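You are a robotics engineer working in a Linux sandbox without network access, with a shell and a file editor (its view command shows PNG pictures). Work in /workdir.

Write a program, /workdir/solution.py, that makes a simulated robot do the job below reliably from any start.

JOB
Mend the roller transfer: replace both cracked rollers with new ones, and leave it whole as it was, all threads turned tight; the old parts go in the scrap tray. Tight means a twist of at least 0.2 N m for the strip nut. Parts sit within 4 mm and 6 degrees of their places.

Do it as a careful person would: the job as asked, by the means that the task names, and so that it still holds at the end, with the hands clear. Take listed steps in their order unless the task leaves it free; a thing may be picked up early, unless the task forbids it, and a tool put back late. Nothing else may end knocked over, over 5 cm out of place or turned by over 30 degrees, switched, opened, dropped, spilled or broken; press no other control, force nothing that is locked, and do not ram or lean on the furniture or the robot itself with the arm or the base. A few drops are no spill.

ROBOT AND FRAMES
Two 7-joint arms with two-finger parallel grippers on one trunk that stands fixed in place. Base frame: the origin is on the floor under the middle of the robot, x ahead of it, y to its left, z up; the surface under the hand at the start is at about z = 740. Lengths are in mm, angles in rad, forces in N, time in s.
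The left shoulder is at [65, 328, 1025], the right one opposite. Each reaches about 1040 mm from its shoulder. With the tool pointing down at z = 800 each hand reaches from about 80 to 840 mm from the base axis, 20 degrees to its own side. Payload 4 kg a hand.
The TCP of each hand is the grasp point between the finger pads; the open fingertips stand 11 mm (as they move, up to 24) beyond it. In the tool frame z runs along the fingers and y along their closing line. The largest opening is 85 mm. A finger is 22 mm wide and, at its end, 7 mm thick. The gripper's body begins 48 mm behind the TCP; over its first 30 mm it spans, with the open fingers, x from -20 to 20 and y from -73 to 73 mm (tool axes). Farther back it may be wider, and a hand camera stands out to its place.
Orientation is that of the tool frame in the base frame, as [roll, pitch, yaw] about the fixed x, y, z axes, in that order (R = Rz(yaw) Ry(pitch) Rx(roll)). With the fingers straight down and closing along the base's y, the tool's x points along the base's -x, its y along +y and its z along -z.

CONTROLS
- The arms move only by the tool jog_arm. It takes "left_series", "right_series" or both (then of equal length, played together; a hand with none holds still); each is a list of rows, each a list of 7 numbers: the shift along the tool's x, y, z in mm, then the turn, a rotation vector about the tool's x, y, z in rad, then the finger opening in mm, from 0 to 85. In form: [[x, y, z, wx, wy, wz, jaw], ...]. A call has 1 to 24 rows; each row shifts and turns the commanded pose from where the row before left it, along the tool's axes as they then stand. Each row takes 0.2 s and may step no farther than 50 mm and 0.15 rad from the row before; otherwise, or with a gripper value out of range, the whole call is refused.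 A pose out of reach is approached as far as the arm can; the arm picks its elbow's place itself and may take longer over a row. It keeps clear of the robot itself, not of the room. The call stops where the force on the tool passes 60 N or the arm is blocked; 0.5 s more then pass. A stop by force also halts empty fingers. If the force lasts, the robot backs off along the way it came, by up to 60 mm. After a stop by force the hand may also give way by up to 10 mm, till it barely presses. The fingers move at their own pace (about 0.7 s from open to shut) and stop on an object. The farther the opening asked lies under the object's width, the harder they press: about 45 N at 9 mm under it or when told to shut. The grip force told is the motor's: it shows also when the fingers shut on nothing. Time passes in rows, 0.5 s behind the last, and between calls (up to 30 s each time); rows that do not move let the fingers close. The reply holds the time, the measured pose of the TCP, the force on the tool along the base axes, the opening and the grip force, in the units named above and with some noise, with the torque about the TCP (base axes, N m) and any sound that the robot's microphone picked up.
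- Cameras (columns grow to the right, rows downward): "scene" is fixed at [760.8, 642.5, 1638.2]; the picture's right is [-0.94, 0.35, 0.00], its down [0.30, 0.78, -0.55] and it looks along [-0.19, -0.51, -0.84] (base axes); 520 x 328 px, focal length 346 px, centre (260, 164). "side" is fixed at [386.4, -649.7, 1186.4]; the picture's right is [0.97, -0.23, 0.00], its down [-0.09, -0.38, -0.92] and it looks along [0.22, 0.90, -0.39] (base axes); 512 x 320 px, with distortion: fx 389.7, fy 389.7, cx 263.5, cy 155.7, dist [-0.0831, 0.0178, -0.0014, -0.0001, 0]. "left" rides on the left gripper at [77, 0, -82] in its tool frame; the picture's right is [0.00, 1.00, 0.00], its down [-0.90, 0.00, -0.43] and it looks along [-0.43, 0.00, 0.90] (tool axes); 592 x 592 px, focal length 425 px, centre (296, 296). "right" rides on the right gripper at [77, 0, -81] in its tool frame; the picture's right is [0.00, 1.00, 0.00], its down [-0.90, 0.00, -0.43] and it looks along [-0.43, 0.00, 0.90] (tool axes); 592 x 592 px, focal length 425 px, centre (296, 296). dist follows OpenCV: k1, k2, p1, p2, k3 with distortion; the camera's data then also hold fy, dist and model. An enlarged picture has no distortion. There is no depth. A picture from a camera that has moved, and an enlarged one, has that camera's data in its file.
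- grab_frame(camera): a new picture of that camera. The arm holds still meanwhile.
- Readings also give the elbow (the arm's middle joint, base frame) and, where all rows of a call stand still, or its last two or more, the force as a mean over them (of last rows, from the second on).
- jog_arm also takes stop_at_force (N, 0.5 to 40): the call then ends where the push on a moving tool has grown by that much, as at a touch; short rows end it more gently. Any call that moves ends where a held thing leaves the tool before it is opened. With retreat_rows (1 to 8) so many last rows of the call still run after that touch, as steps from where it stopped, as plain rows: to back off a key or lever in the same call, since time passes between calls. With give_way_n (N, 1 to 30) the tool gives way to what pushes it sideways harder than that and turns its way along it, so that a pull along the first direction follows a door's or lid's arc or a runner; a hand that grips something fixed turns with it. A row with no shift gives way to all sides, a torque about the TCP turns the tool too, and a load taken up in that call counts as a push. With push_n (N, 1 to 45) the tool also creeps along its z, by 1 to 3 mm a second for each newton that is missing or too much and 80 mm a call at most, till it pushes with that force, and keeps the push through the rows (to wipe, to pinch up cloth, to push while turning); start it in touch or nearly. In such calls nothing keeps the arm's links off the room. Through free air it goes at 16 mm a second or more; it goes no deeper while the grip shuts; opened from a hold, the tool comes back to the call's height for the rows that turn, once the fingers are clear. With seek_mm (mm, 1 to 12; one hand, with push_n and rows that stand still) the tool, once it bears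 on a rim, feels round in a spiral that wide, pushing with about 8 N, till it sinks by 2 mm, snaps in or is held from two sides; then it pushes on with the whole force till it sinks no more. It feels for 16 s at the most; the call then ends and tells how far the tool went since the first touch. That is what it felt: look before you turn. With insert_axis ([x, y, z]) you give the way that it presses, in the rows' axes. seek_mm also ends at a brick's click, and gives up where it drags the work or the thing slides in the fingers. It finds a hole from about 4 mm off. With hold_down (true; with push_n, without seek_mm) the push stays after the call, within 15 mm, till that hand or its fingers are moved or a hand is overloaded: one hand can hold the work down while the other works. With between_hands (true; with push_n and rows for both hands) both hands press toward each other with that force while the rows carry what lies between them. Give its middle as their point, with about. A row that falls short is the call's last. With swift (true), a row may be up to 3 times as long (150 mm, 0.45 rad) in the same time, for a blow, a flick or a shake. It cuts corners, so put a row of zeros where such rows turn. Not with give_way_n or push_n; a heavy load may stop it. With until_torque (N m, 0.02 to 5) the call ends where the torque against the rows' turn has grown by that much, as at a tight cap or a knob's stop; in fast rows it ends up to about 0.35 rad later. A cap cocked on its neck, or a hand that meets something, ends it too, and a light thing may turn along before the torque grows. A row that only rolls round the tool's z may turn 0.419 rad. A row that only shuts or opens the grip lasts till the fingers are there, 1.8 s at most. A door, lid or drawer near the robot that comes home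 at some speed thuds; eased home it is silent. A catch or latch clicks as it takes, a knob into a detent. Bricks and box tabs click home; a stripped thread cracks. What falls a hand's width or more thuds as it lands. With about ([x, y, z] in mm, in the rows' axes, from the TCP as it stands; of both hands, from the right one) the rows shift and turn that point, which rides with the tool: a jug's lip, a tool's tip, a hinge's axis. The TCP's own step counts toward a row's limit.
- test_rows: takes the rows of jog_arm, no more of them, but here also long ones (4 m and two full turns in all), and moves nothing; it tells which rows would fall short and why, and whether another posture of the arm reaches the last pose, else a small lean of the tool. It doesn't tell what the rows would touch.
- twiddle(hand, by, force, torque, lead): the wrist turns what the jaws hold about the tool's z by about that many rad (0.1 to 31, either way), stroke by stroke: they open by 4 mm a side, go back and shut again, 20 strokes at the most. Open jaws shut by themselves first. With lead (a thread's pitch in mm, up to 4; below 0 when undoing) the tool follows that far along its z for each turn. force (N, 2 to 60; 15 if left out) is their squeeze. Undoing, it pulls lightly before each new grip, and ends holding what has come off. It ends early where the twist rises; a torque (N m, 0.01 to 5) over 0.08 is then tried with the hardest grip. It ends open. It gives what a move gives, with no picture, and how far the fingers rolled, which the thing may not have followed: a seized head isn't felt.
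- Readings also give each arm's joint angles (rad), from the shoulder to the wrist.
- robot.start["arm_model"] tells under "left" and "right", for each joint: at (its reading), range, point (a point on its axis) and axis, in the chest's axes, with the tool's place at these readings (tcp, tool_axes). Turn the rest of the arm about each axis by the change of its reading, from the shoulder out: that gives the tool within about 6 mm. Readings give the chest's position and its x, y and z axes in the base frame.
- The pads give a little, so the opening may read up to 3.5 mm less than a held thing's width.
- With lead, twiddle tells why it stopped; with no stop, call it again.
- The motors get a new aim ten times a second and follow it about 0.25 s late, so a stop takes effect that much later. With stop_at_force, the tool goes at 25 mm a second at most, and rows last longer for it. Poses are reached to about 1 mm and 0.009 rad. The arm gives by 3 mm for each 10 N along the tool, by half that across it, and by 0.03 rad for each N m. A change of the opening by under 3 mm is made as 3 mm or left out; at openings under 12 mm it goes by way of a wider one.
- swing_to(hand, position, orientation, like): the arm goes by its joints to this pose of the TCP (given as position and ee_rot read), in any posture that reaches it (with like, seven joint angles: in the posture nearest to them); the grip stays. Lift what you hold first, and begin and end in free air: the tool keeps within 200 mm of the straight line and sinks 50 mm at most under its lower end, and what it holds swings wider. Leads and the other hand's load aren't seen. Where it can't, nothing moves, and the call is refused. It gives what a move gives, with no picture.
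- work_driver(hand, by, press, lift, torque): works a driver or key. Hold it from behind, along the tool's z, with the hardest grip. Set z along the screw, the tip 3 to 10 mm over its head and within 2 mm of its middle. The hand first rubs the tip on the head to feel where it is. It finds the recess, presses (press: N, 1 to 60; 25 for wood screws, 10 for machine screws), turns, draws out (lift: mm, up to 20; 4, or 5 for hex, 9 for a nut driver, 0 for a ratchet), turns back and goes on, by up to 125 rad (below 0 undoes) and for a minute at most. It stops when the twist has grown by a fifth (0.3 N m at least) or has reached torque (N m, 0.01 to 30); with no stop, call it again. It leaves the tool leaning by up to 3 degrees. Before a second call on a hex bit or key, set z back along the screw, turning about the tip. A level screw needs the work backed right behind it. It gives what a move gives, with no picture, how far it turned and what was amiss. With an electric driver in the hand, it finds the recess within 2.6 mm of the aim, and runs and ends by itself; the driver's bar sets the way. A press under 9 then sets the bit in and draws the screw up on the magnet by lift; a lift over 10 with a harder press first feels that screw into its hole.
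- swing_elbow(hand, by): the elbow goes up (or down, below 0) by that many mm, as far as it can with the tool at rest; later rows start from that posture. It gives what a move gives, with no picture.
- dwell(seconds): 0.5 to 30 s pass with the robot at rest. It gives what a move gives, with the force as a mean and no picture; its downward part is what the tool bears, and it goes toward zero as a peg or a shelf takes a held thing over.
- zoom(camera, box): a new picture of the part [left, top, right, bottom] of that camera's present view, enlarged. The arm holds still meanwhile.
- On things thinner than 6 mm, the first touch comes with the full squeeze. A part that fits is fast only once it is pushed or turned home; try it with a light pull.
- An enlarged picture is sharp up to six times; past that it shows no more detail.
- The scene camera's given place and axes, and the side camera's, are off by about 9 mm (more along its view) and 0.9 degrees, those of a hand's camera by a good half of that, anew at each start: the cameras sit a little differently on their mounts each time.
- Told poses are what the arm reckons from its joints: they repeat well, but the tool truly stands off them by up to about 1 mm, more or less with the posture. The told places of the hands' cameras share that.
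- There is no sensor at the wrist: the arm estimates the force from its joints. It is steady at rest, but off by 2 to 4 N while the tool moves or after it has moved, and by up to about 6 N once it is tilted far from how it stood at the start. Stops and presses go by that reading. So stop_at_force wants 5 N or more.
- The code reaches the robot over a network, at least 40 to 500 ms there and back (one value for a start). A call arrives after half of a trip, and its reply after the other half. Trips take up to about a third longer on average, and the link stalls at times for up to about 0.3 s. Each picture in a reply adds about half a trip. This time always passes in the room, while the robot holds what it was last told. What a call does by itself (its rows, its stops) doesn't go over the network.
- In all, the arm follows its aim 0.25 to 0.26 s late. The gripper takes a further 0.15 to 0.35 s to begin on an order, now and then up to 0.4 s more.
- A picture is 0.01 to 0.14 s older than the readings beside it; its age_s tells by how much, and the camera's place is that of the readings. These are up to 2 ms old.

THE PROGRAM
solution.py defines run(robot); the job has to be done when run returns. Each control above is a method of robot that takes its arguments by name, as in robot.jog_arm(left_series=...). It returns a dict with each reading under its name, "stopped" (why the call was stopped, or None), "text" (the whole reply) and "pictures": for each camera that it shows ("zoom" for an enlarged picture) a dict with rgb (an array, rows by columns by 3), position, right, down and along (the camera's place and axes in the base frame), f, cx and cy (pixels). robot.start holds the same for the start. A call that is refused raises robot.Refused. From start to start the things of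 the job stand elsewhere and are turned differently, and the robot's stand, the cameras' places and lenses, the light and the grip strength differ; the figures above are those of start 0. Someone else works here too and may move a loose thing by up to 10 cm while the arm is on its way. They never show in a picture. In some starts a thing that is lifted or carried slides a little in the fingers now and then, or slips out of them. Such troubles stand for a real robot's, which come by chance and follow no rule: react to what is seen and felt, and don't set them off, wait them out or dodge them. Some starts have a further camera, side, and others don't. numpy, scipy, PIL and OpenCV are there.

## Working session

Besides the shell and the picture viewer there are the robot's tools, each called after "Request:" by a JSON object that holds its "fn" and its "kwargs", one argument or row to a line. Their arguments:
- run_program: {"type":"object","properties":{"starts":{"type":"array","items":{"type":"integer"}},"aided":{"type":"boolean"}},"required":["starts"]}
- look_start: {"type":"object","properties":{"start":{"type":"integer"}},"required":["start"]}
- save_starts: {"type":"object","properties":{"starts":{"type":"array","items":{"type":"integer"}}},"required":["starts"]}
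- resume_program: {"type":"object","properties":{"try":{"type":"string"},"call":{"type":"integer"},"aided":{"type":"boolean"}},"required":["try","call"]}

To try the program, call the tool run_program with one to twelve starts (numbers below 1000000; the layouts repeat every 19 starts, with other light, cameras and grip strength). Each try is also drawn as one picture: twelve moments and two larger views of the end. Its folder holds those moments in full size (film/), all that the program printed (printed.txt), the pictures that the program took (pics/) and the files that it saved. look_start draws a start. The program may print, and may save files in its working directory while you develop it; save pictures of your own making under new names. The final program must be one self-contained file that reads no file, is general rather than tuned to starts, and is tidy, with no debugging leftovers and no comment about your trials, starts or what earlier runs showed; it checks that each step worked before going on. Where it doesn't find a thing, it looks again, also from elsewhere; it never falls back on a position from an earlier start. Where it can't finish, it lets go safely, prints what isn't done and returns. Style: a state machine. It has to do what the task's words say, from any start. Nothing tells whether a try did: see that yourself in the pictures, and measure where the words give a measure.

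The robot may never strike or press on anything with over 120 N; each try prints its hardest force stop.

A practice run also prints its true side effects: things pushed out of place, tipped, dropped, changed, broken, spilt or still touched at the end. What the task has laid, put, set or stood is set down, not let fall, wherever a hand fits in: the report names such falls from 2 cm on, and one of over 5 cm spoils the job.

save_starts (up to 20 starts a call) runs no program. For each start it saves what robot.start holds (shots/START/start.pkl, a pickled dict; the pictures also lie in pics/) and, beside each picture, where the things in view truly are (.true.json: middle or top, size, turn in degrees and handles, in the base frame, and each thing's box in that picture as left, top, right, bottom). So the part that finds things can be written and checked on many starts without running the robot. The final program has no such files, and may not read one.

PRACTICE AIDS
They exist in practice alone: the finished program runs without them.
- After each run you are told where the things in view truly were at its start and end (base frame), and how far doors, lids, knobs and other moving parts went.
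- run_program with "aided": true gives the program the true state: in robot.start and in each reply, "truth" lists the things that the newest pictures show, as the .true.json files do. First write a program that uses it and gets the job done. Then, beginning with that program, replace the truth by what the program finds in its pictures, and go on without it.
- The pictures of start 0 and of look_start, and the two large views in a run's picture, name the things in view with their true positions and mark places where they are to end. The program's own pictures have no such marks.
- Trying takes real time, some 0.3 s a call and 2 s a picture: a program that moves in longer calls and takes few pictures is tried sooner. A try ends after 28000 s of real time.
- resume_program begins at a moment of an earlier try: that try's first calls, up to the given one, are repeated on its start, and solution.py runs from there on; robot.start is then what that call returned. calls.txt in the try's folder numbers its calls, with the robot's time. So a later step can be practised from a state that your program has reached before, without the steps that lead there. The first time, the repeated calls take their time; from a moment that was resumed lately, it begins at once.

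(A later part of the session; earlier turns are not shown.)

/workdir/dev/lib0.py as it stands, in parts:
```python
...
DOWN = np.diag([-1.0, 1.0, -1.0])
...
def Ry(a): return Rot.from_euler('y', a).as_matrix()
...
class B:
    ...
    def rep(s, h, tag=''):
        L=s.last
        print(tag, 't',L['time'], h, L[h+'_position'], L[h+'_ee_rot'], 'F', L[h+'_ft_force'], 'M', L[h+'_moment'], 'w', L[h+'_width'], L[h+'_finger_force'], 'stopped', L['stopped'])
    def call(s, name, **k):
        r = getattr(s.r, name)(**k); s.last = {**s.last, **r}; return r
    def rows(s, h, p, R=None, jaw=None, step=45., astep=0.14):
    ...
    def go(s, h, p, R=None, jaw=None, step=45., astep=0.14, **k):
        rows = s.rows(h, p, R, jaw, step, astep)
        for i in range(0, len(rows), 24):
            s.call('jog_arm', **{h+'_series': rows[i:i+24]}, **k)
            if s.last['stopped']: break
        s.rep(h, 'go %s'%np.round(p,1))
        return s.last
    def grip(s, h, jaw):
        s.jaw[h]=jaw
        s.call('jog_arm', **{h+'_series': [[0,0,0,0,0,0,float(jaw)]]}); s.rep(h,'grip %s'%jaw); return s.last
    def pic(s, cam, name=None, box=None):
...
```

Request:
{"fn": "run_program", "kwargs": {
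  "starts": [0],
  "aided": true
}}

```text
start 0: the program ran to its end; ended at 13 s after 15 calls; force stops 0; side effects: none; picture: runs/003_start0/film.png
truly, at the start (base frame, mm): white roller middle [620.0, 260.0, 777.0], turned -90.0 degrees; white roller middle [650.0, -114.0, 765.0], turned -90.0 degrees; white roller middle [620.0, 172.0, 777.0], turned -90.0 degrees; white roller middle [620.0, 128.0, 777.0], turned -90.0 degrees; white roller middle [650.0, -166.0, 765.0], turned -90.0 degrees; white roller middle [620.0, 40.0, 777.0], turned -90.0 degrees; guide strip middle [551.0, 150.0, 792.0], turned -90.0 degrees; guide strip middle [689.0, 150.0, 792.0], turned -90.0 degrees; strip nut middle [551.0, 150.0, 805.0], turned -90.0 degrees; strip nut middle [689.0, 150.0, 805.0], turned -90.0 degrees; cracked roller middle [620.0, 216.0, 777.0], turned -90.0 degrees; cracked roller middle [620.0, 84.0, 777.0], turned -90.0 degrees; scrap tray top [551.0, 470.0, 744.0], turned -103.0 degrees; scrap tray middle [551.0, 470.0, 760.0], turned -103.0 degrees
truly, at the end (base frame, mm): white roller middle [620.0, 260.0, 777.0], turned -90.0 degrees; white roller middle [650.0, -114.0, 765.0], turned -90.0 degrees; white roller middle [620.0, 172.0, 777.0], turned -90.0 degrees; white roller middle [620.0, 128.0, 777.0], turned -90.0 degrees; white roller middle [650.0, -166.0, 765.0], turned -90.0 degrees; white roller middle [620.0, 40.0, 777.0], turned -90.0 degrees; guide strip middle [551.0, 150.0, 792.0], turned -90.0 degrees; guide strip middle [689.0, 150.0, 792.0], turned -90.0 degrees; strip nut middle [551.0, 150.0, 805.0], turned -90.0 degrees; strip nut middle [689.0, 150.0, 805.0], turned -90.0 degrees; cracked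 roller middle [620.0, 216.0, 777.0], turned -90.0 degrees; cracked roller middle [620.0, 84.0, 777.0], turned -90.0 degrees; scrap tray top [551.0, 470.0, 744.0], turned -103.0 degrees; scrap tray middle [551.0, 470.0, 760.0], turned -103.0 degrees; leaflet middle [879.0, 136.0, 873.0], turned -79.0 degrees
go [ 500  150 1000] t 2.6 left [499.8, 150.3, 1000.5] [3.14, 0.002, 3.142] F [-0.6, -0.2, -1.2] M [0.07, -0.09, -0.13] w 85.2 0.1 stopped None
time: 2.6
left_position: [499.8, 150.3, 1000.5]
left_ee_rot: [3.14, 0.002, 3.142]
left_ft_force: [-0.6, -0.2, -1.2]
left_moment: [0.07, -0.09, -0.13]
left_width: 85.2
left_finger_force: 0.1
left_joint angles: [2.782, -0.799, 1.735, 1.484, 0.789, 1.515, 2.108]
left_elbow: [343.0, 421.9, 1323.0]
right_position: [448.1, -103.7, 1056.1]
right_ee_rot: [-3.142, 0.0, -3.141]
right_ft_force: [-2.0, 0.7, 0.4]
right_moment: [-0.08, -0.3, 0.01]
right_width: 85.2
right_finger_force: 0.0
right_joint angles: [0.25, 0.37, -0.408, 1.4, 0.147, 1.4, 2.484]
right_elbow: [207.0, -299.0, 1418.0]
left joints allow a turn about the tool's z of: [1.222, -5.585]
chest position: [-0.2, -0.0, 1024.8]
chest axes: [[1.0, 0.0, 0.0], [0.0, 1.0, 0.0], [0.0, 0.0, 1.0]]
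['stopped', 'text', 'time', 'left_position', 'left_ee_rot', 'left_ft_force', 'left_moment', 'left_width', 'left_finger_force', 'left_joint angles', 'left_elbow', 'right_position', 'right_ee_rot', 'right_ft_force', 'right_moment', 'right_width', 'right_finger_force', 'right_joint angles', 'right_elbow', 'chest position', 'chest axes', 'truth', 'pictures', 'arm_model', '1.72 times; it has an f, cx and cy of its own', "left joints allow a turn about the tool's z of"] []
go [ 520  150 1000] t 5.1 left [520.0, 149.6, 999.1] [-3.138, 0.593, 3.138] F [-0.1, -0.2, -0.3] M [-0.1, 0.08, 0.08] w 85.2 0.0 stopped None
go [560 150 900] t 6.9 left [560.1, 149.7, 900.3] [-3.14, -0.002, -3.136] F [0.1, -1.1, 0.7] M [0.2, -0.09, 0.0] w 85.2 0.0 stopped None
go [500 150 860] t 9.2 left [499.7, 149.8, 859.5] [3.134, 0.604, 3.137] F [0.2, 0.4, 0.6] M [-0.08, 0.23, 0.08] w 85.2 0.1 stopped None
go [ 450  300 1000] t 11.3 left [449.8, 300.7, 999.8] [-3.129, 0.007, 3.138] F [0.4, -1.3, -0.4] M [0.42, -0.07, 0.05] w 85.2 0.0 stopped None
go [ 620 -140  880] t 13.1 right [620.3, -139.9, 881.0] [3.14, -0.002, -3.141] F [-0.8, 0.3, 0.5] M [-0.13, -0.09, 0.17] w 85.2 0.4 stopped None
```

```bash
cd /workdir; ls . runs/003_start0 runs/003_start0/*/; cat runs/003_start0/calls.txt
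```

```text
.:
dev
pics
runs
shots
solution.py
start0
v

runs/003_start0:
a_1.pkl
a_1.png
a_2.pkl
a_2.png
a_3.pkl
a_3.png
a_rack.pkl
a_rack.png
a_sheet.pkl
a_sheet.png
a_side_sheet.pkl
a_side_sheet.png
a_zend.pkl
a_zend.png
a_zfar.pkl
a_zfar.png
a_znut.pkl
a_znut.png
calls.txt
film
film.png
pics
printed.txt
solution.py

runs/003_start0/film/:
00_0s.png
01_0s.png
02_5s.png
03_5s.png
04_5s.png
05_5s.png
06_11s.png
07_11s.png
08_11s.png
09_11s.png
10_13s.png
11_13s.png

runs/003_start0/pics/:
000_left.json
000_left.png
000_right.json
000_right.png
000_scene.json
000_scene.png
000_side.json
000_side.png
001_zoom.json
001_zoom.png
003_left.json
003_left.png
006_left.json
006_left.png
008_left.json
008_left.png
009_zoom.json
009_zoom.png
010_zoom.json
010_zoom.png
011_zoom.json
011_zoom.png
013_left.json
013_left.png
017_right.json
017_right.png
1 0.1 s zoom
2 2.6 s jog_arm
3 2.7 s grab_frame
4 5.1 s jog_arm
5 5.1 s grab_frame
6 6.9 s jog_arm
7 7.0 s grab_frame
8 7.1 s zoom
9 7.2 s zoom
10 7.3 s zoom
11 9.2 s jog_arm
12 9.3 s grab_frame
13 11.3 s jog_arm
14 13.1 s jog_arm
15 13.2 s grab_frame
```

View /workdir/runs/003_start0/a_sheet.png

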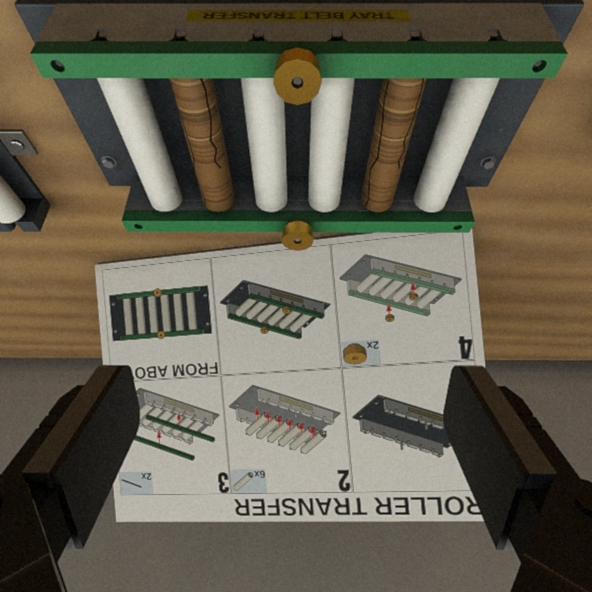

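View /workdir/runs/003_start0/a_side_sheet.png

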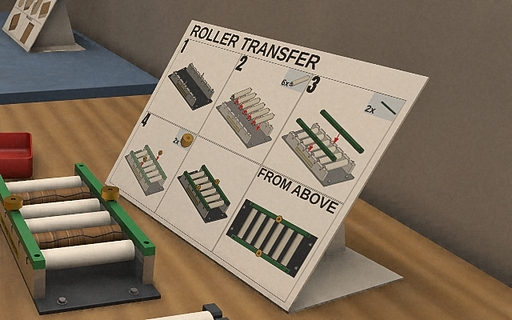

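View /workdir/runs/003_start0/a_2.png

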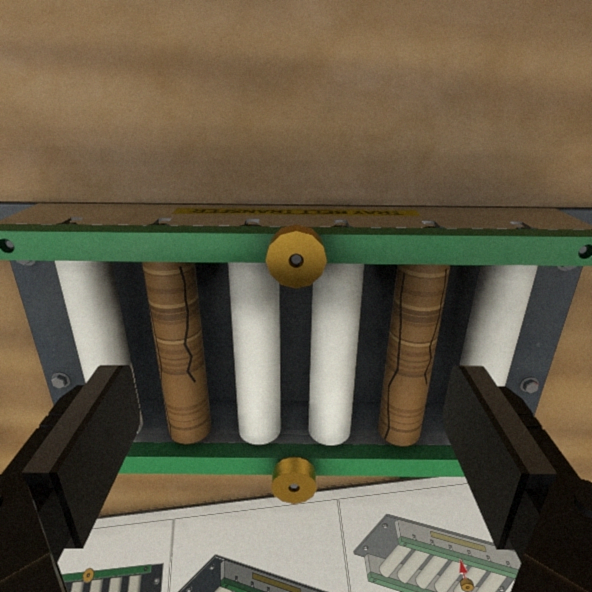

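View /workdir/runs/003_start0/a_3.png

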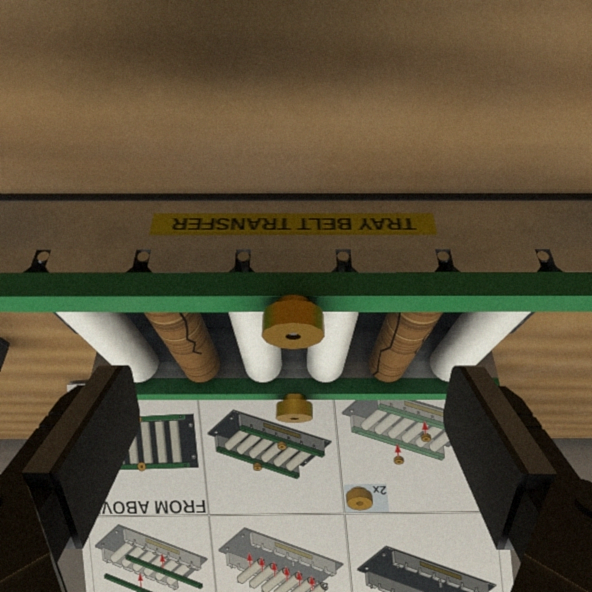

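View /workdir/runs/003_start0/a_znut.png

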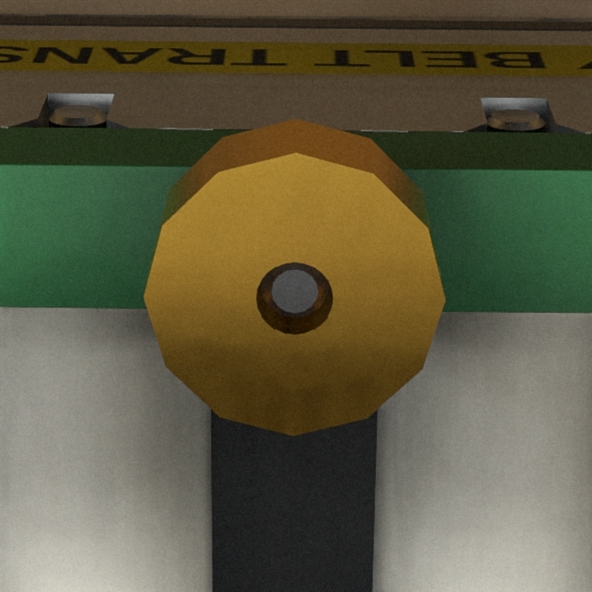

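View /workdir/runs/003_start0/a_zend.png

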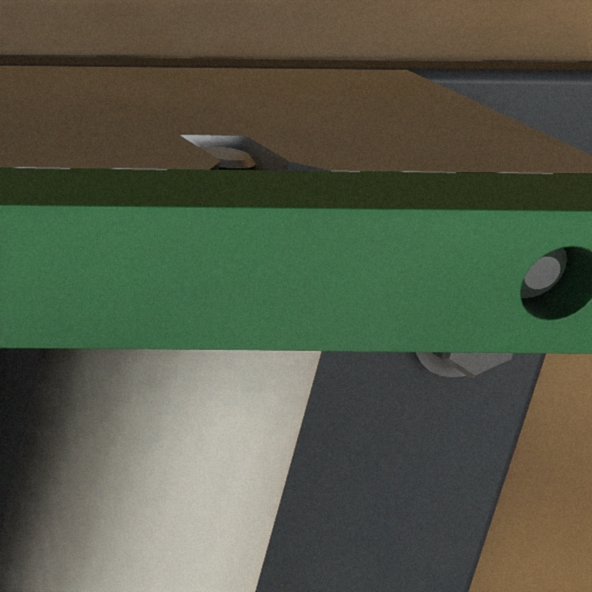

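View /workdir/runs/003_start0/a_rack.png

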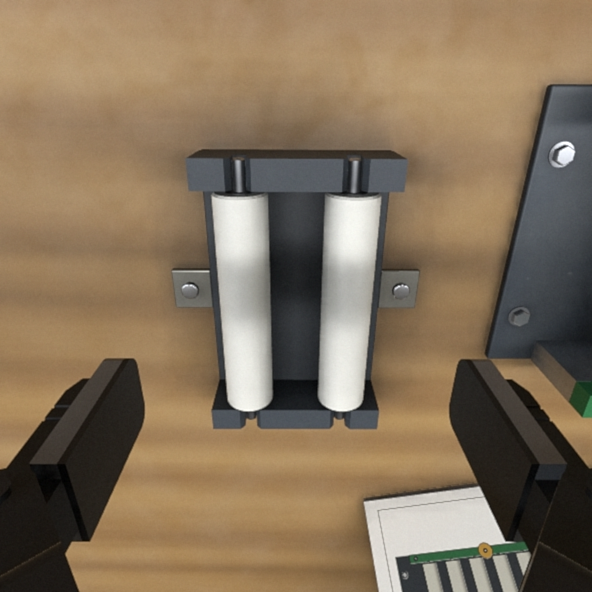

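```bash
cd /workdir; cat >> dev/lib0.py <<'EOF'
def truth(b, names=('strip nut',), cam='scene'):
    r=b.call('grab_frame',camera=cam)
    print('  TRUTH',[(t['name'],t['centre'],t['yaw'],t['tilt']) for t in r['truth'] if t['name'] in names and 'centre' in t])
def extra(r):
    base=('time','left_p','left_e','left_f','left_m','left_w','left_joint ','right_p','right_e','right_f','right_m','right_w','right_joint ','chest')
    print('  >>',[l for l in r['text'].split('\n') if not l.startswith(base)])
EOF
cat dev/lib0.py > solution.py; cat >> solution.py <<'EOF'
def run(robot):
    b = B(robot)
    b.go('left',[450,200,800],DOWN)
    for w in [85,60,40,26,14,0]:
        b.grip('left',w)
        b.go('left',[450,200,772],DOWN)
        r=b.go('left',[450,200,742],DOWN,step=2,stop_at_force=6); extra(r)
        b.call('dwell',seconds=0.5); b.rep('left','dwell')
        b.go('left',[450,200,780],DOWN)
    b.go('left',[551,150,870],DOWN,jaw=40)
    b.go('left',[551,150,824],DOWN)
    b.pic('left','n0')
    for i in range(8):
        r=b.call('twiddle',hand='left',by=-6.28,force=30,torque=0.6,lead=-1.0); b.rep('left','tw'); extra(r)
        truth(b)
        if b.last['left_finger_force']>3: break
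    b.pic('left','n1')
EOF
```

```text
(no output)
```

Request:
{"fn": "run_program", "kwargs": {
  "starts": [0],
  "aided": true
}}

```text
start 0: the program ran to its end; ended at 284 s after 49 calls; force stops 0; side effects: roller nut is still touched; picture: runs/004_start0/film.png
truly, at the start (base frame, mm): white roller middle [620.0, 260.0, 777.0], turned -90.0 degrees; white roller middle [650.0, -114.0, 765.0], turned -90.0 degrees; white roller middle [620.0, 172.0, 777.0], turned -90.0 degrees; white roller middle [620.0, 128.0, 777.0], turned -90.0 degrees; white roller middle [650.0, -166.0, 765.0], turned -90.0 degrees; white roller middle [620.0, 40.0, 777.0], turned -90.0 degrees; guide strip middle [551.0, 150.0, 792.0], turned -90.0 degrees; guide strip middle [689.0, 150.0, 792.0], turned -90.0 degrees; strip nut middle [551.0, 150.0, 805.0], turned -90.0 degrees; strip nut middle [689.0, 150.0, 805.0], turned -90.0 degrees; cracked roller middle [620.0, 216.0, 777.0], turned -90.0 degrees; cracked roller middle [620.0, 84.0, 777.0], turned -90.0 degrees; scrap tray top [551.0, 470.0, 744.0], turned -103.0 degrees; scrap tray middle [551.0, 470.0, 760.0], turned -103.0 degrees
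truly, at the end (base frame, mm): white roller middle [620.0, 260.0, 777.0], turned -90.0 degrees; white roller middle [650.0, -114.0, 765.0], turned -90.0 degrees; white roller middle [620.0, 172.0, 777.0], turned -90.0 degrees; white roller middle [620.0, 128.0, 777.0], turned -90.0 degrees; white roller middle [650.0, -166.0, 765.0], turned -90.0 degrees; white roller middle [620.0, 40.0, 777.0], turned -90.0 degrees; guide strip middle [551.0, 150.0, 792.0], turned -90.0 degrees; guide strip middle [689.0, 150.0, 792.0], turned -90.0 degrees; strip nut middle [552.0, 150.0, 817.0], turned 19.0 degrees; strip nut middle [689.0, 150.0, 805.0], turned -90.0 degrees; cracked roller middle [620.0, 216.0, 777.0], turned -90.0 degrees; cracked roller middle [620.0, 84.0, 777.0], turned -90.0 degrees; scrap tray top [551.0, 470.0, 744.0], turned -103.0 degrees; leaflet middle [879.0, 136.0, 873.0], turned -79.0 degrees; scrap tray middle [551.0, 470.0, 760.0], turned -103.0 degrees
.11, 0.06] w 0.0 32.8 stopped None
go [450 200 780] t 37.8 left [449.3, 200.6, 780.6] [-3.14, -0.005, -3.14] F [-0.1, 0.6, -1.2] M [0.04, -0.03, -0.09] w 0.0 32.8 stopped None
go [551 150 870] t 39.2 left [551.4, 148.3, 869.7] [-3.138, 0.0, 3.138] F [-0.8, 1.2, -1.2] M [-0.18, -0.02, -0.15] w 40.0 0.1 stopped None
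go [551 150 824] t 40.2 left [550.7, 150.8, 823.2] [3.136, 0.003, 3.138] F [-0.9, -0.6, 0.9] M [0.23, -0.15, 0.09] w 40.0 0.0 stopped None
tw t 68.5 left [551.3, 150.5, 824.9] [-3.136, 0.0, -0.002] F [0.1, -1.1, -0.2] M [0.22, -0.03, 0.02] w 38.4 0.0 stopped None
  >> ['fingers rolled: -6.283', 'strokes: 3']
  TRUTH [('strip nut', [551.0, 150.0, 806.0], -90.0, 0), ('strip nut', [689.0, 150.0, 805.0], -90.0, 0)]
tw t 109.7 left [552.0, 150.3, 825.8] [-3.133, 0.002, -0.002] F [-1.0, -1.6, -1.3] M [0.2, -0.12, 0.04] w 38.4 0.1 stopped None
  >> ['fingers rolled: -6.283', 'strokes: 4']
  TRUTH [('strip nut', [551.0, 150.0, 807.0], -90.0, 0), ('strip nut', [689.0, 150.0, 805.0], -90.0, 0)]
tw t 151.1 left [552.0, 150.3, 827.3] [-3.131, 0.004, 0.0] F [0.9, -0.3, 0.2] M [0.03, 0.15, -0.08] w 38.4 0.0 stopped None
  >> ['fingers rolled: -6.283', 'strokes: 4']
  TRUTH [('strip nut', [551.0, 150.0, 808.0], -90.0, 0), ('strip nut', [689.0, 150.0, 805.0], -90.0, 0)]
tw t 193.1 left [551.5, 150.3, 827.7] [-3.129, 0.009, -0.007] F [-0.9, -0.3, -0.8] M [0.07, -0.21, 0.14] w 38.4 0.1 stopped None
  >> ['fingers rolled: -6.283', 'strokes: 4']
  TRUTH [('strip nut', [551.0, 150.0, 809.0], -90.0, 0), ('strip nut', [689.0, 150.0, 805.0], -90.0, 0)]
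tw t 234.2 left [551.5, 150.2, 828.8] [-3.127, 0.017, -0.014] F [-0.8, 0.7, 0.3] M [-0.05, -0.08, 0.03] w 38.4 0.0 stopped None
  >> ['fingers rolled: -6.283', 'strokes: 4']
  TRUTH [('strip nut', [551.0, 150.0, 810.0], -91.0, 0), ('strip nut', [689.0, 150.0, 805.0], -90.0, 0)]
tw t 275.5 left [551.7, 150.4, 829.3] [-3.14, 0.026, -0.017] F [-1.1, -1.0, -0.1] M [0.2, -0.22, -0.02] w 38.4 0.0 stopped None
  >> ['fingers rolled: -6.283', 'strokes: 4']
  TRUTH [('strip nut', [551.0, 150.0, 811.0], -90.0, 0), ('strip nut', [689.0, 150.0, 805.0], -90.0, 0)]
tw t 283.8 left [552.4, 150.8, 834.7] [-3.119, -0.011, 1.902] F [-0.1, -0.2, -0.8] M [0.05, -0.09, -0.28] w 26.0 44.6 stopped it has come off its thread and is still held
  >> ['fingers rolled: -1.92', 'strokes: 2', 'stopped: it has come off its thread and is still held']
  TRUTH [('strip nut', [552.0, 150.0, 817.0], 19.0, 2), ('strip nut', [689.0, 150.0, 805.0], -90.0, 0)]
```

```bash
cd /workdir; head -42 runs/004_start0/printed.txt | grep -v "go \[450 200 7[78]" | cut -c1-170; tail -8 runs/004_start0/calls.txt
```

```text
go [450 200 800] t 2.0 left [449.7, 199.5, 799.5] [3.138, 0.0, 3.142] F [-0.8, -0.5, 0.1] M [-0.03, -0.12, -0.03] w 85.2 0.1 stopped None
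grip 85 t 2.7 left [449.6, 199.9, 799.7] [3.141, 0.002, 3.14] F [-1.2, -0.7, -0.4] M [0.02, -0.14, -0.03] w 85.2 0.2 stopped None
go [450 200 742] t 6.9 left [449.7, 199.8, 751.0] [3.139, -0.001, 3.14] F [-0.6, 0.0, 1.2] M [-0.04, -0.08, 0.15] w 85.2 0.1 stopped stopped in row 14 (left hand): the fo
  >> ["left joints allow a turn about the tool's z of: [1.396, -5.236]", "stopped in row 14 (left hand): the force on the tool changed by as much as was asked; the comman
dwell t 7.9 left [449.9, 199.9, 751.0] [3.14, 0.0, 3.14] F [-0.4, -0.1, 0.8] M [-0.01, -0.1, 0.16] w 85.2 0.2 stopped None
grip 60 t 10.0 left [450.1, 199.9, 780.0] [-3.138, 0.002, -3.138] F [0.7, -1.1, -0.3] M [0.22, 0.03, -0.02] w 60.4 0.0 stopped None
go [450 200 742] t 13.1 left [449.9, 200.0, 758.9] [-3.138, 0.002, -3.138] F [-1.5, -0.7, 2.0] M [0.13, -0.23, 0.15] w 60.4 0.1 stopped stopped in row 9 (left hand): the 
  >> ["left joints allow a turn about the tool's z of: [1.396, -5.236]", "stopped in row 9 (left hand): the force on the tool changed by as much as was asked; the command
dwell t 14.1 left [449.9, 200.1, 758.9] [-3.138, 0.002, -3.138] F [-1.6, -0.8, 1.8] M [0.13, -0.24, 0.15] w 60.4 0.1 stopped None
grip 40 t 16.0 left [449.4, 199.9, 780.4] [3.136, -0.005, 3.137] F [-1.0, -0.5, -0.4] M [0.04, -0.18, -0.15] w 40.5 0.0 stopped None
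go [450 200 742] t 18.8 left [450.0, 200.3, 762.6] [-3.14, -0.002, -3.138] F [-0.4, 0.0, 0.5] M [0.17, -0.12, 0.11] w 40.5 0.0 stopped stopped in row 7 (left hand): the f
  >> ["left joints allow a turn about the tool's z of: [1.396, -5.236]", "stopped in row 7 (left hand): the force on the tool changed by as much as was asked; the command
dwell t 19.8 left [450.2, 200.4, 762.6] [-3.14, -0.002, -3.138] F [-0.3, 0.2, 0.2] M [0.15, -0.11, 0.11] w 40.5 0.0 stopped None
grip 26 t 21.8 left [449.9, 200.1, 779.6] [3.136, 0.003, 3.136] F [0.0, 0.1, -1.2] M [-0.05, 0.04, -0.09] w 26.4 0.1 stopped None
go [450 200 742] t 24.6 left [449.8, 199.0, 764.0] [-3.14, 0.0, -3.138] F [-0.7, 0.9, 1.0] M [-0.04, -0.11, 0.13] w 26.4 0.0 stopped stopped in row 8 (left hand): the for
  >> ["left joints allow a turn about the tool's z of: [1.396, -5.236]", "stopped in row 8 (left hand): the force on the tool changed by as much as was asked; the command
dwell t 25.6 left [450.0, 199.1, 764.0] [-3.14, 0.0, -3.138] F [-0.6, 1.0, 0.6] M [-0.05, -0.1, 0.13] w 26.4 0.2 stopped None
grip 14 t 27.6 left [450.2, 200.5, 780.2] [-3.138, 0.0, 3.138] F [0.4, 0.8, -1.9] M [-0.06, -0.02, -0.08] w 14.5 0.1 stopped None
go [450 200 742] t 30.3 left [449.9, 199.6, 764.2] [3.138, 0.0, -3.14] F [-0.3, -0.1, 0.5] M [0.11, 0.08, 0.13] w 14.5 0.0 stopped stopped in row 7 (left hand): the force
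  >> ["left joints allow a turn about the tool's z of: [1.396, -5.236]", "stopped in row 7 (left hand): the force on the tool changed by as much as was asked; the command
dwell t 31.4 left [450.1, 199.7, 764.2] [3.138, 0.0, -3.14] F [0.0, -0.1, -0.1] M [0.12, 0.07, 0.13] w 14.5 0.1 stopped None
grip 0 t 33.3 left [449.8, 200.5, 780.4] [-3.136, -0.002, -3.14] F [-0.9, -0.9, -0.5] M [0.25, -0.14, 0.08] w 0.0 32.5 stopped None
go [450 200 742] t 36.0 left [450.4, 199.8, 763.9] [3.138, 0.002, -3.14] F [-0.4, -0.2, -0.1] M [0.07, -0.11, 0.07] w 0.0 32.1 stopped stopped in row 7 (left hand): the f
  >> ["left joints allow a turn about the tool's z of: [1.396, -5.236]", "stopped in row 7 (left hand): the force on the tool changed by as much as was asked; the command
dwell t 37.1 left [450.3, 199.9, 764.0] [3.138, 0.002, 3.141] F [-0.6, -0.2, -0.8] M [0.06, -0.11, 0.06] w 0.0 32.8 stopped None
go [551 150 870] t 39.2 left [551.4, 148.3, 869.7] [-3.138, 0.0, 3.138] F [-0.8, 1.2, -1.2] M [-0.18, -0.02, -0.15] w 40.0 0.1 stopped None
go [551 150 824] t 40.2 left [550.7, 150.8, 823.2] [3.136, 0.003, 3.138] F [-0.9, -0.6, 0.9] M [0.23, -0.15, 0.09] w 40.0 0.0 stopped None
tw t 68.5 left [551.3, 150.5, 824.9] [-3.136, 0.0, -0.002] F [0.1, -1.1, -0.2] M [0.22, -0.03, 0.02] w 38.4 0.0 stopped None
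  >> ['fingers rolled: -6.283', 'strokes: 3']
  TRUTH [('strip nut', [551.0, 150.0, 806.0], -90.0, 0), ('strip nut', [689.0, 150.0, 805.0], -90.0, 0)]
42 193.2 s grab_frame
43 234.2 s twiddle
44 234.3 s grab_frame
45 275.5 s twiddle
46 275.6 s grab_frame
47 283.8 s twiddle
48 283.8 s grab_frame
49 283.9 s grab_frame
```

View /workdir/runs/004_start0/n1.png

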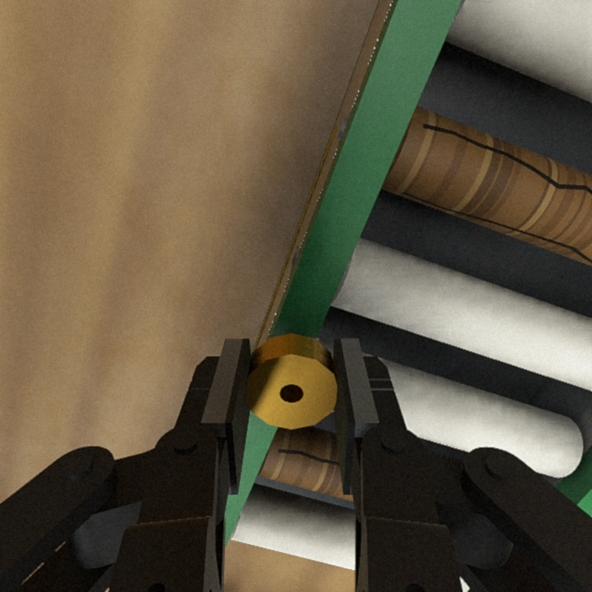

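```bash
cd /workdir; grep -m1 "the comman" runs/004_start0/printed.txt; cat dev/lib0.py > solution.py; cat >> solution.py <<'EOF'
def run(robot):
    b = B(robot)
    b.go('left',[500,150,900],DOWN)
    for i in range(3):
        b.call('jog_arm',left_series=[[0,0,0,0,0,0,85.]]); b.rep('left','zero')
    for i in range(8):
        b.call('jog_arm',left_series=[[0.25,0,0,0,0,0,85.]]); b.rep('left','x-.25')
    for i in range(8):
        b.call('jog_arm',left_series=[[-0.25,0,0,0,0,0,85.]]); b.rep('left','x+.25')
    for i in range(6):
        b.call('jog_arm',left_series=[[0,0,0,0,0,0.003,85.]]); b.rep('left','rz')
    for i in range(6):
        b.call('jog_arm',left_series=[[0,0,0,0,0,-0.003,85.]]); b.rep('left','-rz')
    for i in range(4):
        b.call('jog_arm',left_series=[[20,10,5,0,0,0,85.],[-20,-10,-5,0,0,0,85.]]); b.rep('left','back and forth')
    for i in range(2):
        b.call('jog_arm',left_series=[[-20,-10,-5,0,0,0,85.],[20,10,5,0,0,0,85.]]); b.rep('left','forth and back')
    b.call('dwell',seconds=3); b.rep('left','dwell')
    for x in (689,720,740,760,789):
      for t in (0,0.15,0.3):
        r=b.call('test_rows',left_series=b.rows('left',[x,0,825],Ry(-t)@DOWN,step=1000,astep=3)); print(x,t,r['text'][-330:].replace('\n',' | '), [k for k in r if k not in ('text',)] if x==689 and t==0 else '')
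EOF
```

```text
go [450 200 742] t 6.9 left [449.7, 199.8, 751.0] [3.139, -0.001, 3.14] F [-0.6, 0.0, 1.2] M [-0.04, -0.08, 0.15] w 85.2 0.1 stopped stopped in row 14 (left hand): the force on the tool changed by as much as was asked; the commanded pose now lies on the row's line, as far along as the tool got
```

Request:
{"fn": "run_program", "kwargs": {
  "starts": [0]
}}

```text
start 0: the program ran to its end; ended at 36 s after 54 calls; force stops 0; side effects: none; picture: runs/005_start0/film.png
truly, at the start (base frame, mm): white roller middle [620.0, 260.0, 777.0], turned -90.0 degrees; white roller middle [650.0, -114.0, 765.0], turned -90.0 degrees; white roller middle [620.0, 172.0, 777.0], turned -90.0 degrees; white roller middle [620.0, 128.0, 777.0], turned -90.0 degrees; white roller middle [650.0, -166.0, 765.0], turned -90.0 degrees; white roller middle [620.0, 40.0, 777.0], turned -90.0 degrees; guide strip middle [551.0, 150.0, 792.0], turned -90.0 degrees; guide strip middle [689.0, 150.0, 792.0], turned -90.0 degrees; strip nut middle [551.0, 150.0, 805.0], turned -90.0 degrees; strip nut middle [689.0, 150.0, 805.0], turned -90.0 degrees; cracked roller middle [620.0, 216.0, 777.0], turned -90.0 degrees; cracked roller middle [620.0, 84.0, 777.0], turned -90.0 degrees; scrap tray top [551.0, 470.0, 744.0], turned -103.0 degrees; scrap tray middle [551.0, 470.0, 760.0], turned -103.0 degrees
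truly, at the end (base frame, mm): white roller middle [620.0, 260.0, 777.0], turned -90.0 degrees; white roller middle [650.0, -114.0, 765.0], turned -90.0 degrees; white roller middle [620.0, 172.0, 777.0], turned -90.0 degrees; white roller middle [620.0, 128.0, 777.0], turned -90.0 degrees; white roller middle [650.0, -166.0, 765.0], turned -90.0 degrees; white roller middle [620.0, 40.0, 777.0], turned -90.0 degrees; guide strip middle [551.0, 150.0, 792.0], turned -90.0 degrees; guide strip middle [689.0, 150.0, 792.0], turned -90.0 degrees; strip nut middle [551.0, 150.0, 805.0], turned -90.0 degrees; strip nut middle [689.0, 150.0, 805.0], turned -90.0 degrees; cracked roller middle [620.0, 216.0, 777.0], turned -90.0 degrees; cracked roller middle [620.0, 84.0, 777.0], turned -90.0 degrees; scrap tray top [551.0, 470.0, 744.0], turned -103.0 degrees; scrap tray middle [551.0, 470.0, 760.0], turned -103.0 degrees; leaflet middle [879.0, 136.0, 873.0], turned -79.0 degrees
nd (1 is at the shoulder); short by 137.0 mm and 0.0 rad; no clear posture reaches the last pose from here; it does with the tool turned by [0.0, -0.262, 0.0] rad about the base axes) 
720 0.15 left hand would fall short: row 1 (row 1: joint 1 at its end (1 is at the shoulder); short by 123.0 mm and 0.07 rad; another posture of the arm reaches the last pose) 
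720 0.3 left hand would fall short: row 1 (row 1: joint 1 at its end (1 is at the shoulder); short by 105.0 mm and 0.122 rad; another posture of the arm reaches the last pose) 
740 0 left hand would fall short: row 1 (row 1: joint 1 at its end (1 is at the shoulder); short by 148.0 mm and 0.0 rad; no clear posture reaches the last pose from here; it does with the tool turned by [0.0, -0.524, 0.0] rad about the base axes) 
740 0.15 left hand would fall short: row 1 (row 1: joint 1 at its end (1 is at the shoulder); short by 134.0 mm and 0.07 rad; another posture of the arm reaches the last pose) 
740 0.3 left hand would fall short: row 1 (row 1: joint 1 at its end (1 is at the shoulder); short by 119.0 mm and 0.122 rad; another posture of the arm reaches the last pose) 
760 0 left hand would fall short: row 1 (row 1: joint 1 at its end (1 is at the shoulder); short by 165.0 mm and 0.0 rad; no clear posture reaches the last pose from here; it does with the tool turned by [0.0, -0.524, 0.0] rad about the base axes) 
760 0.15 left hand would fall short: row 1 (row 1: joint 1 at its end (1 is at the shoulder); short by 151.0 mm and 0.07 rad; no clear posture reaches the last pose from here; it does with the tool turned by [0.0, -0.262, 0.0] rad about the base axes) 
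760 0.3 left hand would fall short: row 1 (row 1: joint 1 at its end (1 is at the shoulder); short by 133.0 mm and 0.122 rad; another posture of the arm reaches the last pose) 
789 0 left hand would fall short: row 1 (row 1: joint 1 at its end (1 is at the shoulder); short by 187.0 mm and 0.0 rad; no clear posture reaches the last pose from here; it does with the tool turned by [0.0, -0.524, 0.0] rad about the base axes) 
789 0.15 left hand would fall short: row 1 (row 1: joint 1 at its end (1 is at the shoulder); short by 173.0 mm and 0.087 rad; no clear posture reaches the last pose from here; it does with the tool turned by [0.0, -0.524, 0.0] rad about the base axes) 
789 0.3 left hand would fall short: row 1 (row 1: joint 1 at its end (1 is at the shoulder); short by 155.0 mm and 0.14 rad; another posture of the arm reaches the last pose)
```

```bash
cd /workdir; cut -c1-330 $(ls -d runs/* | tail -1)/printed.txt | head -46 | sed 's/ w 85.*//'
```

```text
go [500 150 900] t 2.1 left [499.2, 149.3, 899.6] [3.138, 0.0, 3.14] F [-1.3, -1.3, -0.5] M [0.12, -0.14, 0.0]
zero t 2.9 left [499.1, 149.4, 899.6] [3.14, 0.002, 3.142] F [-0.8, -1.3, -1.0] M [0.15, -0.13, 0.0]
zero t 3.6 left [499.1, 149.4, 899.6] [3.14, 0.002, 3.142] F [-0.9, -1.3, -1.0] M [0.16, -0.13, 0.0]
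zero t 4.4 left [499.1, 149.4, 899.6] [3.14, 0.002, 3.142] F [-0.9, -1.4, -1.0] M [0.16, -0.13, 0.0]
x-.25 t 5.1 left [499.1, 149.4, 899.6] [3.14, 0.002, 3.142] F [-0.9, -1.4, -1.0] M [0.17, -0.13, 0.0]
x-.25 t 5.9 left [499.1, 149.4, 899.6] [3.14, 0.002, 3.142] F [-0.8, -1.3, -1.0] M [0.15, -0.13, 0.0]
x-.25 t 6.6 left [499.2, 149.4, 899.6] [3.14, 0.002, 3.142] F [-0.8, -1.3, -1.0] M [0.15, -0.13, 0.0]
x-.25 t 7.4 left [499.1, 149.4, 899.6] [3.14, 0.002, 3.142] F [-0.8, -1.3, -0.9] M [0.14, -0.13, 0.0]
x-.25 t 8.2 left [498.1, 149.7, 899.5] [3.14, 0.002, 3.142] F [-0.2, -1.2, 0.7] M [0.21, -0.07, -0.1]
x-.25 t 8.9 left [498.1, 149.6, 899.5] [3.14, 0.002, 3.14] F [-0.2, -1.3, 0.6] M [0.22, -0.07, -0.1]
x-.25 t 9.7 left [498.1, 149.6, 899.5] [3.14, 0.002, 3.14] F [-0.2, -1.2, 0.6] M [0.21, -0.07, -0.1]
x-.25 t 10.4 left [498.1, 149.7, 899.5] [3.14, 0.002, 3.142] F [-0.2, -1.2, 0.6] M [0.22, -0.07, -0.11]
x+.25 t 11.2 left [498.1, 149.6, 899.5] [3.14, 0.002, 3.14] F [-0.2, -1.2, 0.6] M [0.22, -0.07, -0.1]
x+.25 t 11.9 left [498.1, 149.7, 899.5] [3.14, 0.002, 3.142] F [-0.2, -1.2, 0.6] M [0.22, -0.07, -0.1]
x+.25 t 12.7 left [498.1, 149.7, 899.5] [3.14, 0.002, 3.142] F [-0.2, -1.2, 0.6] M [0.23, -0.06, -0.1]
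x+.25 t 13.4 left [498.1, 149.6, 899.5] [3.14, 0.002, 3.14] F [-0.2, -1.2, 0.6] M [0.21, -0.08, -0.1]
x+.25 t 14.2 left [498.7, 149.5, 899.6] [3.14, 0.002, 3.14] F [-0.5, 0.4, 0.4] M [-0.07, -0.13, -0.08]
x+.25 t 15.0 left [498.8, 149.6, 899.9] [3.14, 0.002, 3.14] F [-0.5, 0.4, 0.4] M [-0.07, -0.12, -0.09]
x+.25 t 15.7 left [498.8, 149.6, 899.8] [3.14, 0.002, 3.142] F [-0.5, 0.4, 0.4] M [-0.07, -0.12, -0.09]
x+.25 t 16.5 left [499.5, 149.5, 899.7] [3.14, 0.002, 3.14] F [-0.3, -0.9, 0.3] M [0.25, -0.13, -0.08]
rz t 17.2 left [499.6, 149.7, 899.9] [3.14, 0.002, 3.142] F [-0.1, -0.9, 0.3] M [0.26, -0.1, -0.08]
rz t 18.0 left [499.6, 149.7, 899.9] [3.14, 0.002, 3.142] F [-0.2, -0.9, 0.4] M [0.25, -0.11, -0.09]
rz t 18.7 left [499.6, 149.8, 899.9] [3.14, 0.002, 3.133] F [0.9, -1.2, 0.4] M [0.22, -0.05, -0.17]
rz t 19.5 left [499.6, 149.7, 899.9] [3.14, 0.002, 3.133] F [0.9, -1.2, 0.4] M [0.23, -0.05, -0.17]
rz t 20.3 left [499.6, 149.7, 900.0] [3.14, 0.002, 3.122] F [-0.1, -0.2, 0.0] M [0.11, -0.06, -0.14]
rz t 21.0 left [499.5, 149.7, 899.8] [3.14, 0.002, 3.124] F [0.0, -0.1, 0.1] M [0.1, -0.05, -0.14]
-rz t 21.8 left [499.6, 149.7, 899.9] [3.14, 0.002, 3.124] F [0.0, -0.2, 0.0] M [0.12, -0.05, -0.14]
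-rz t 22.6 left [499.5, 149.7, 899.8] [3.14, 0.002, 3.133] F [-1.3, 0.6, 0.7] M [-0.03, -0.21, -0.01]
-rz t 23.3 left [499.6, 149.7, 900.0] [3.14, 0.002, 3.133] F [-1.2, 0.5, 0.7] M [-0.02, -0.19, -0.01]
-rz t 24.1 left [499.6, 149.7, 899.9] [3.14, 0.002, 3.133] F [-1.3, 0.5, 0.7] M [-0.02, -0.21, -0.01]
-rz t 24.8 left [499.5, 149.7, 899.8] [3.14, 0.002, 3.14] F [-1.2, -0.5, 0.2] M [0.09, -0.18, 0.07]
-rz t 25.6 left [499.6, 149.7, 900.0] [3.14, 0.002, -3.142] F [-1.2, -0.5, 0.2] M [0.09, -0.18, 0.06]
back and forth t 26.5 left [499.6, 150.0, 900.0] [3.14, 0.0, -3.142] F [-1.4, 0.1, -0.3] M [-0.06, -0.2, 0.03]
back and forth t 27.6 left [499.3, 149.5, 899.9] [3.14, 0.0, 3.14] F [-1.1, 0.1, -0.4] M [-0.07, -0.1, -0.02]
back and forth t 28.5 left [499.6, 150.0, 899.5] [3.14, -0.003, -3.141] F [-1.3, -0.8, 0.3] M [0.23, -0.15, 0.03]
back and forth t 29.5 left [499.4, 149.4, 899.4] [3.14, -0.003, 3.14] F [-0.3, 1.1, -1.0] M [-0.17, 0.06, 0.03]
forth and back t 30.4 left [499.8, 150.0, 899.4] [3.14, 0.0, 3.14] F [1.0, -1.7, -0.1] M [0.39, 0.06, 0.15]
forth and back t 31.5 left [499.6, 149.5, 900.1] [3.14, 0.0, 3.14] F [-0.5, 1.2, 0.4] M [-0.09, -0.01, 0.06]
dwell t 35.1 left [499.8, 149.6, 900.2] [3.14, -0.002, 3.14] F [-0.6, 0.1, 0.2] M [0.07, -0.02, 0.04]
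689 0 left hand would fall short: row 1 (row 1: joint 1 at its end (1 is at the shoulder); short by 116.0 mm and 0.0 rad; another posture of the arm reaches the last pose) ['stopped', 'left hand would fall short', 'pictures']
689 0.15 left hand would fall short: row 1 (row 1: joint 1 at its end (1 is at the shoulder); short by 103.0 mm and 0.07 rad; another posture of the arm reaches the last pose) 
689 0.3 left hand would fall short: row 1 (row 1: joint 1 at its end (1 is at the shoulder); short by 87.0 mm and 0.105 rad; another posture of the arm reaches the last pose) 
720 0 left hand would fall short: row 1 (row 1: joint 1 at its end (1 is at the shoulder); short by 137.0 mm and 0.0 rad; no clear posture reaches the last pose from here; it does with the tool turned by [0.0, -0.262, 0.0] rad about the base axes) 
720 0.15 left hand would fall short: row 1 (row 1: joint 1 at its end (1 is at the shoulder); short by 123.0 mm and 0.07 rad; another posture of the arm reaches the last pose) 
720 0.3 left hand would fall short: row 1 (row 1: joint 1 at its end (1 is at the shoulder); short by 105.0 mm and 0.122 rad; another posture of the arm reaches the last pose) 
740 0 left hand would fall short: row 1 (row 1: joint 1 at its end (1 is at the shoulder); short by 148.0 mm and 0.0 rad; no clear posture reaches the last pose from here; it does with the tool turned by [0.0, -0.524, 0.0] rad about the base axes) 
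```

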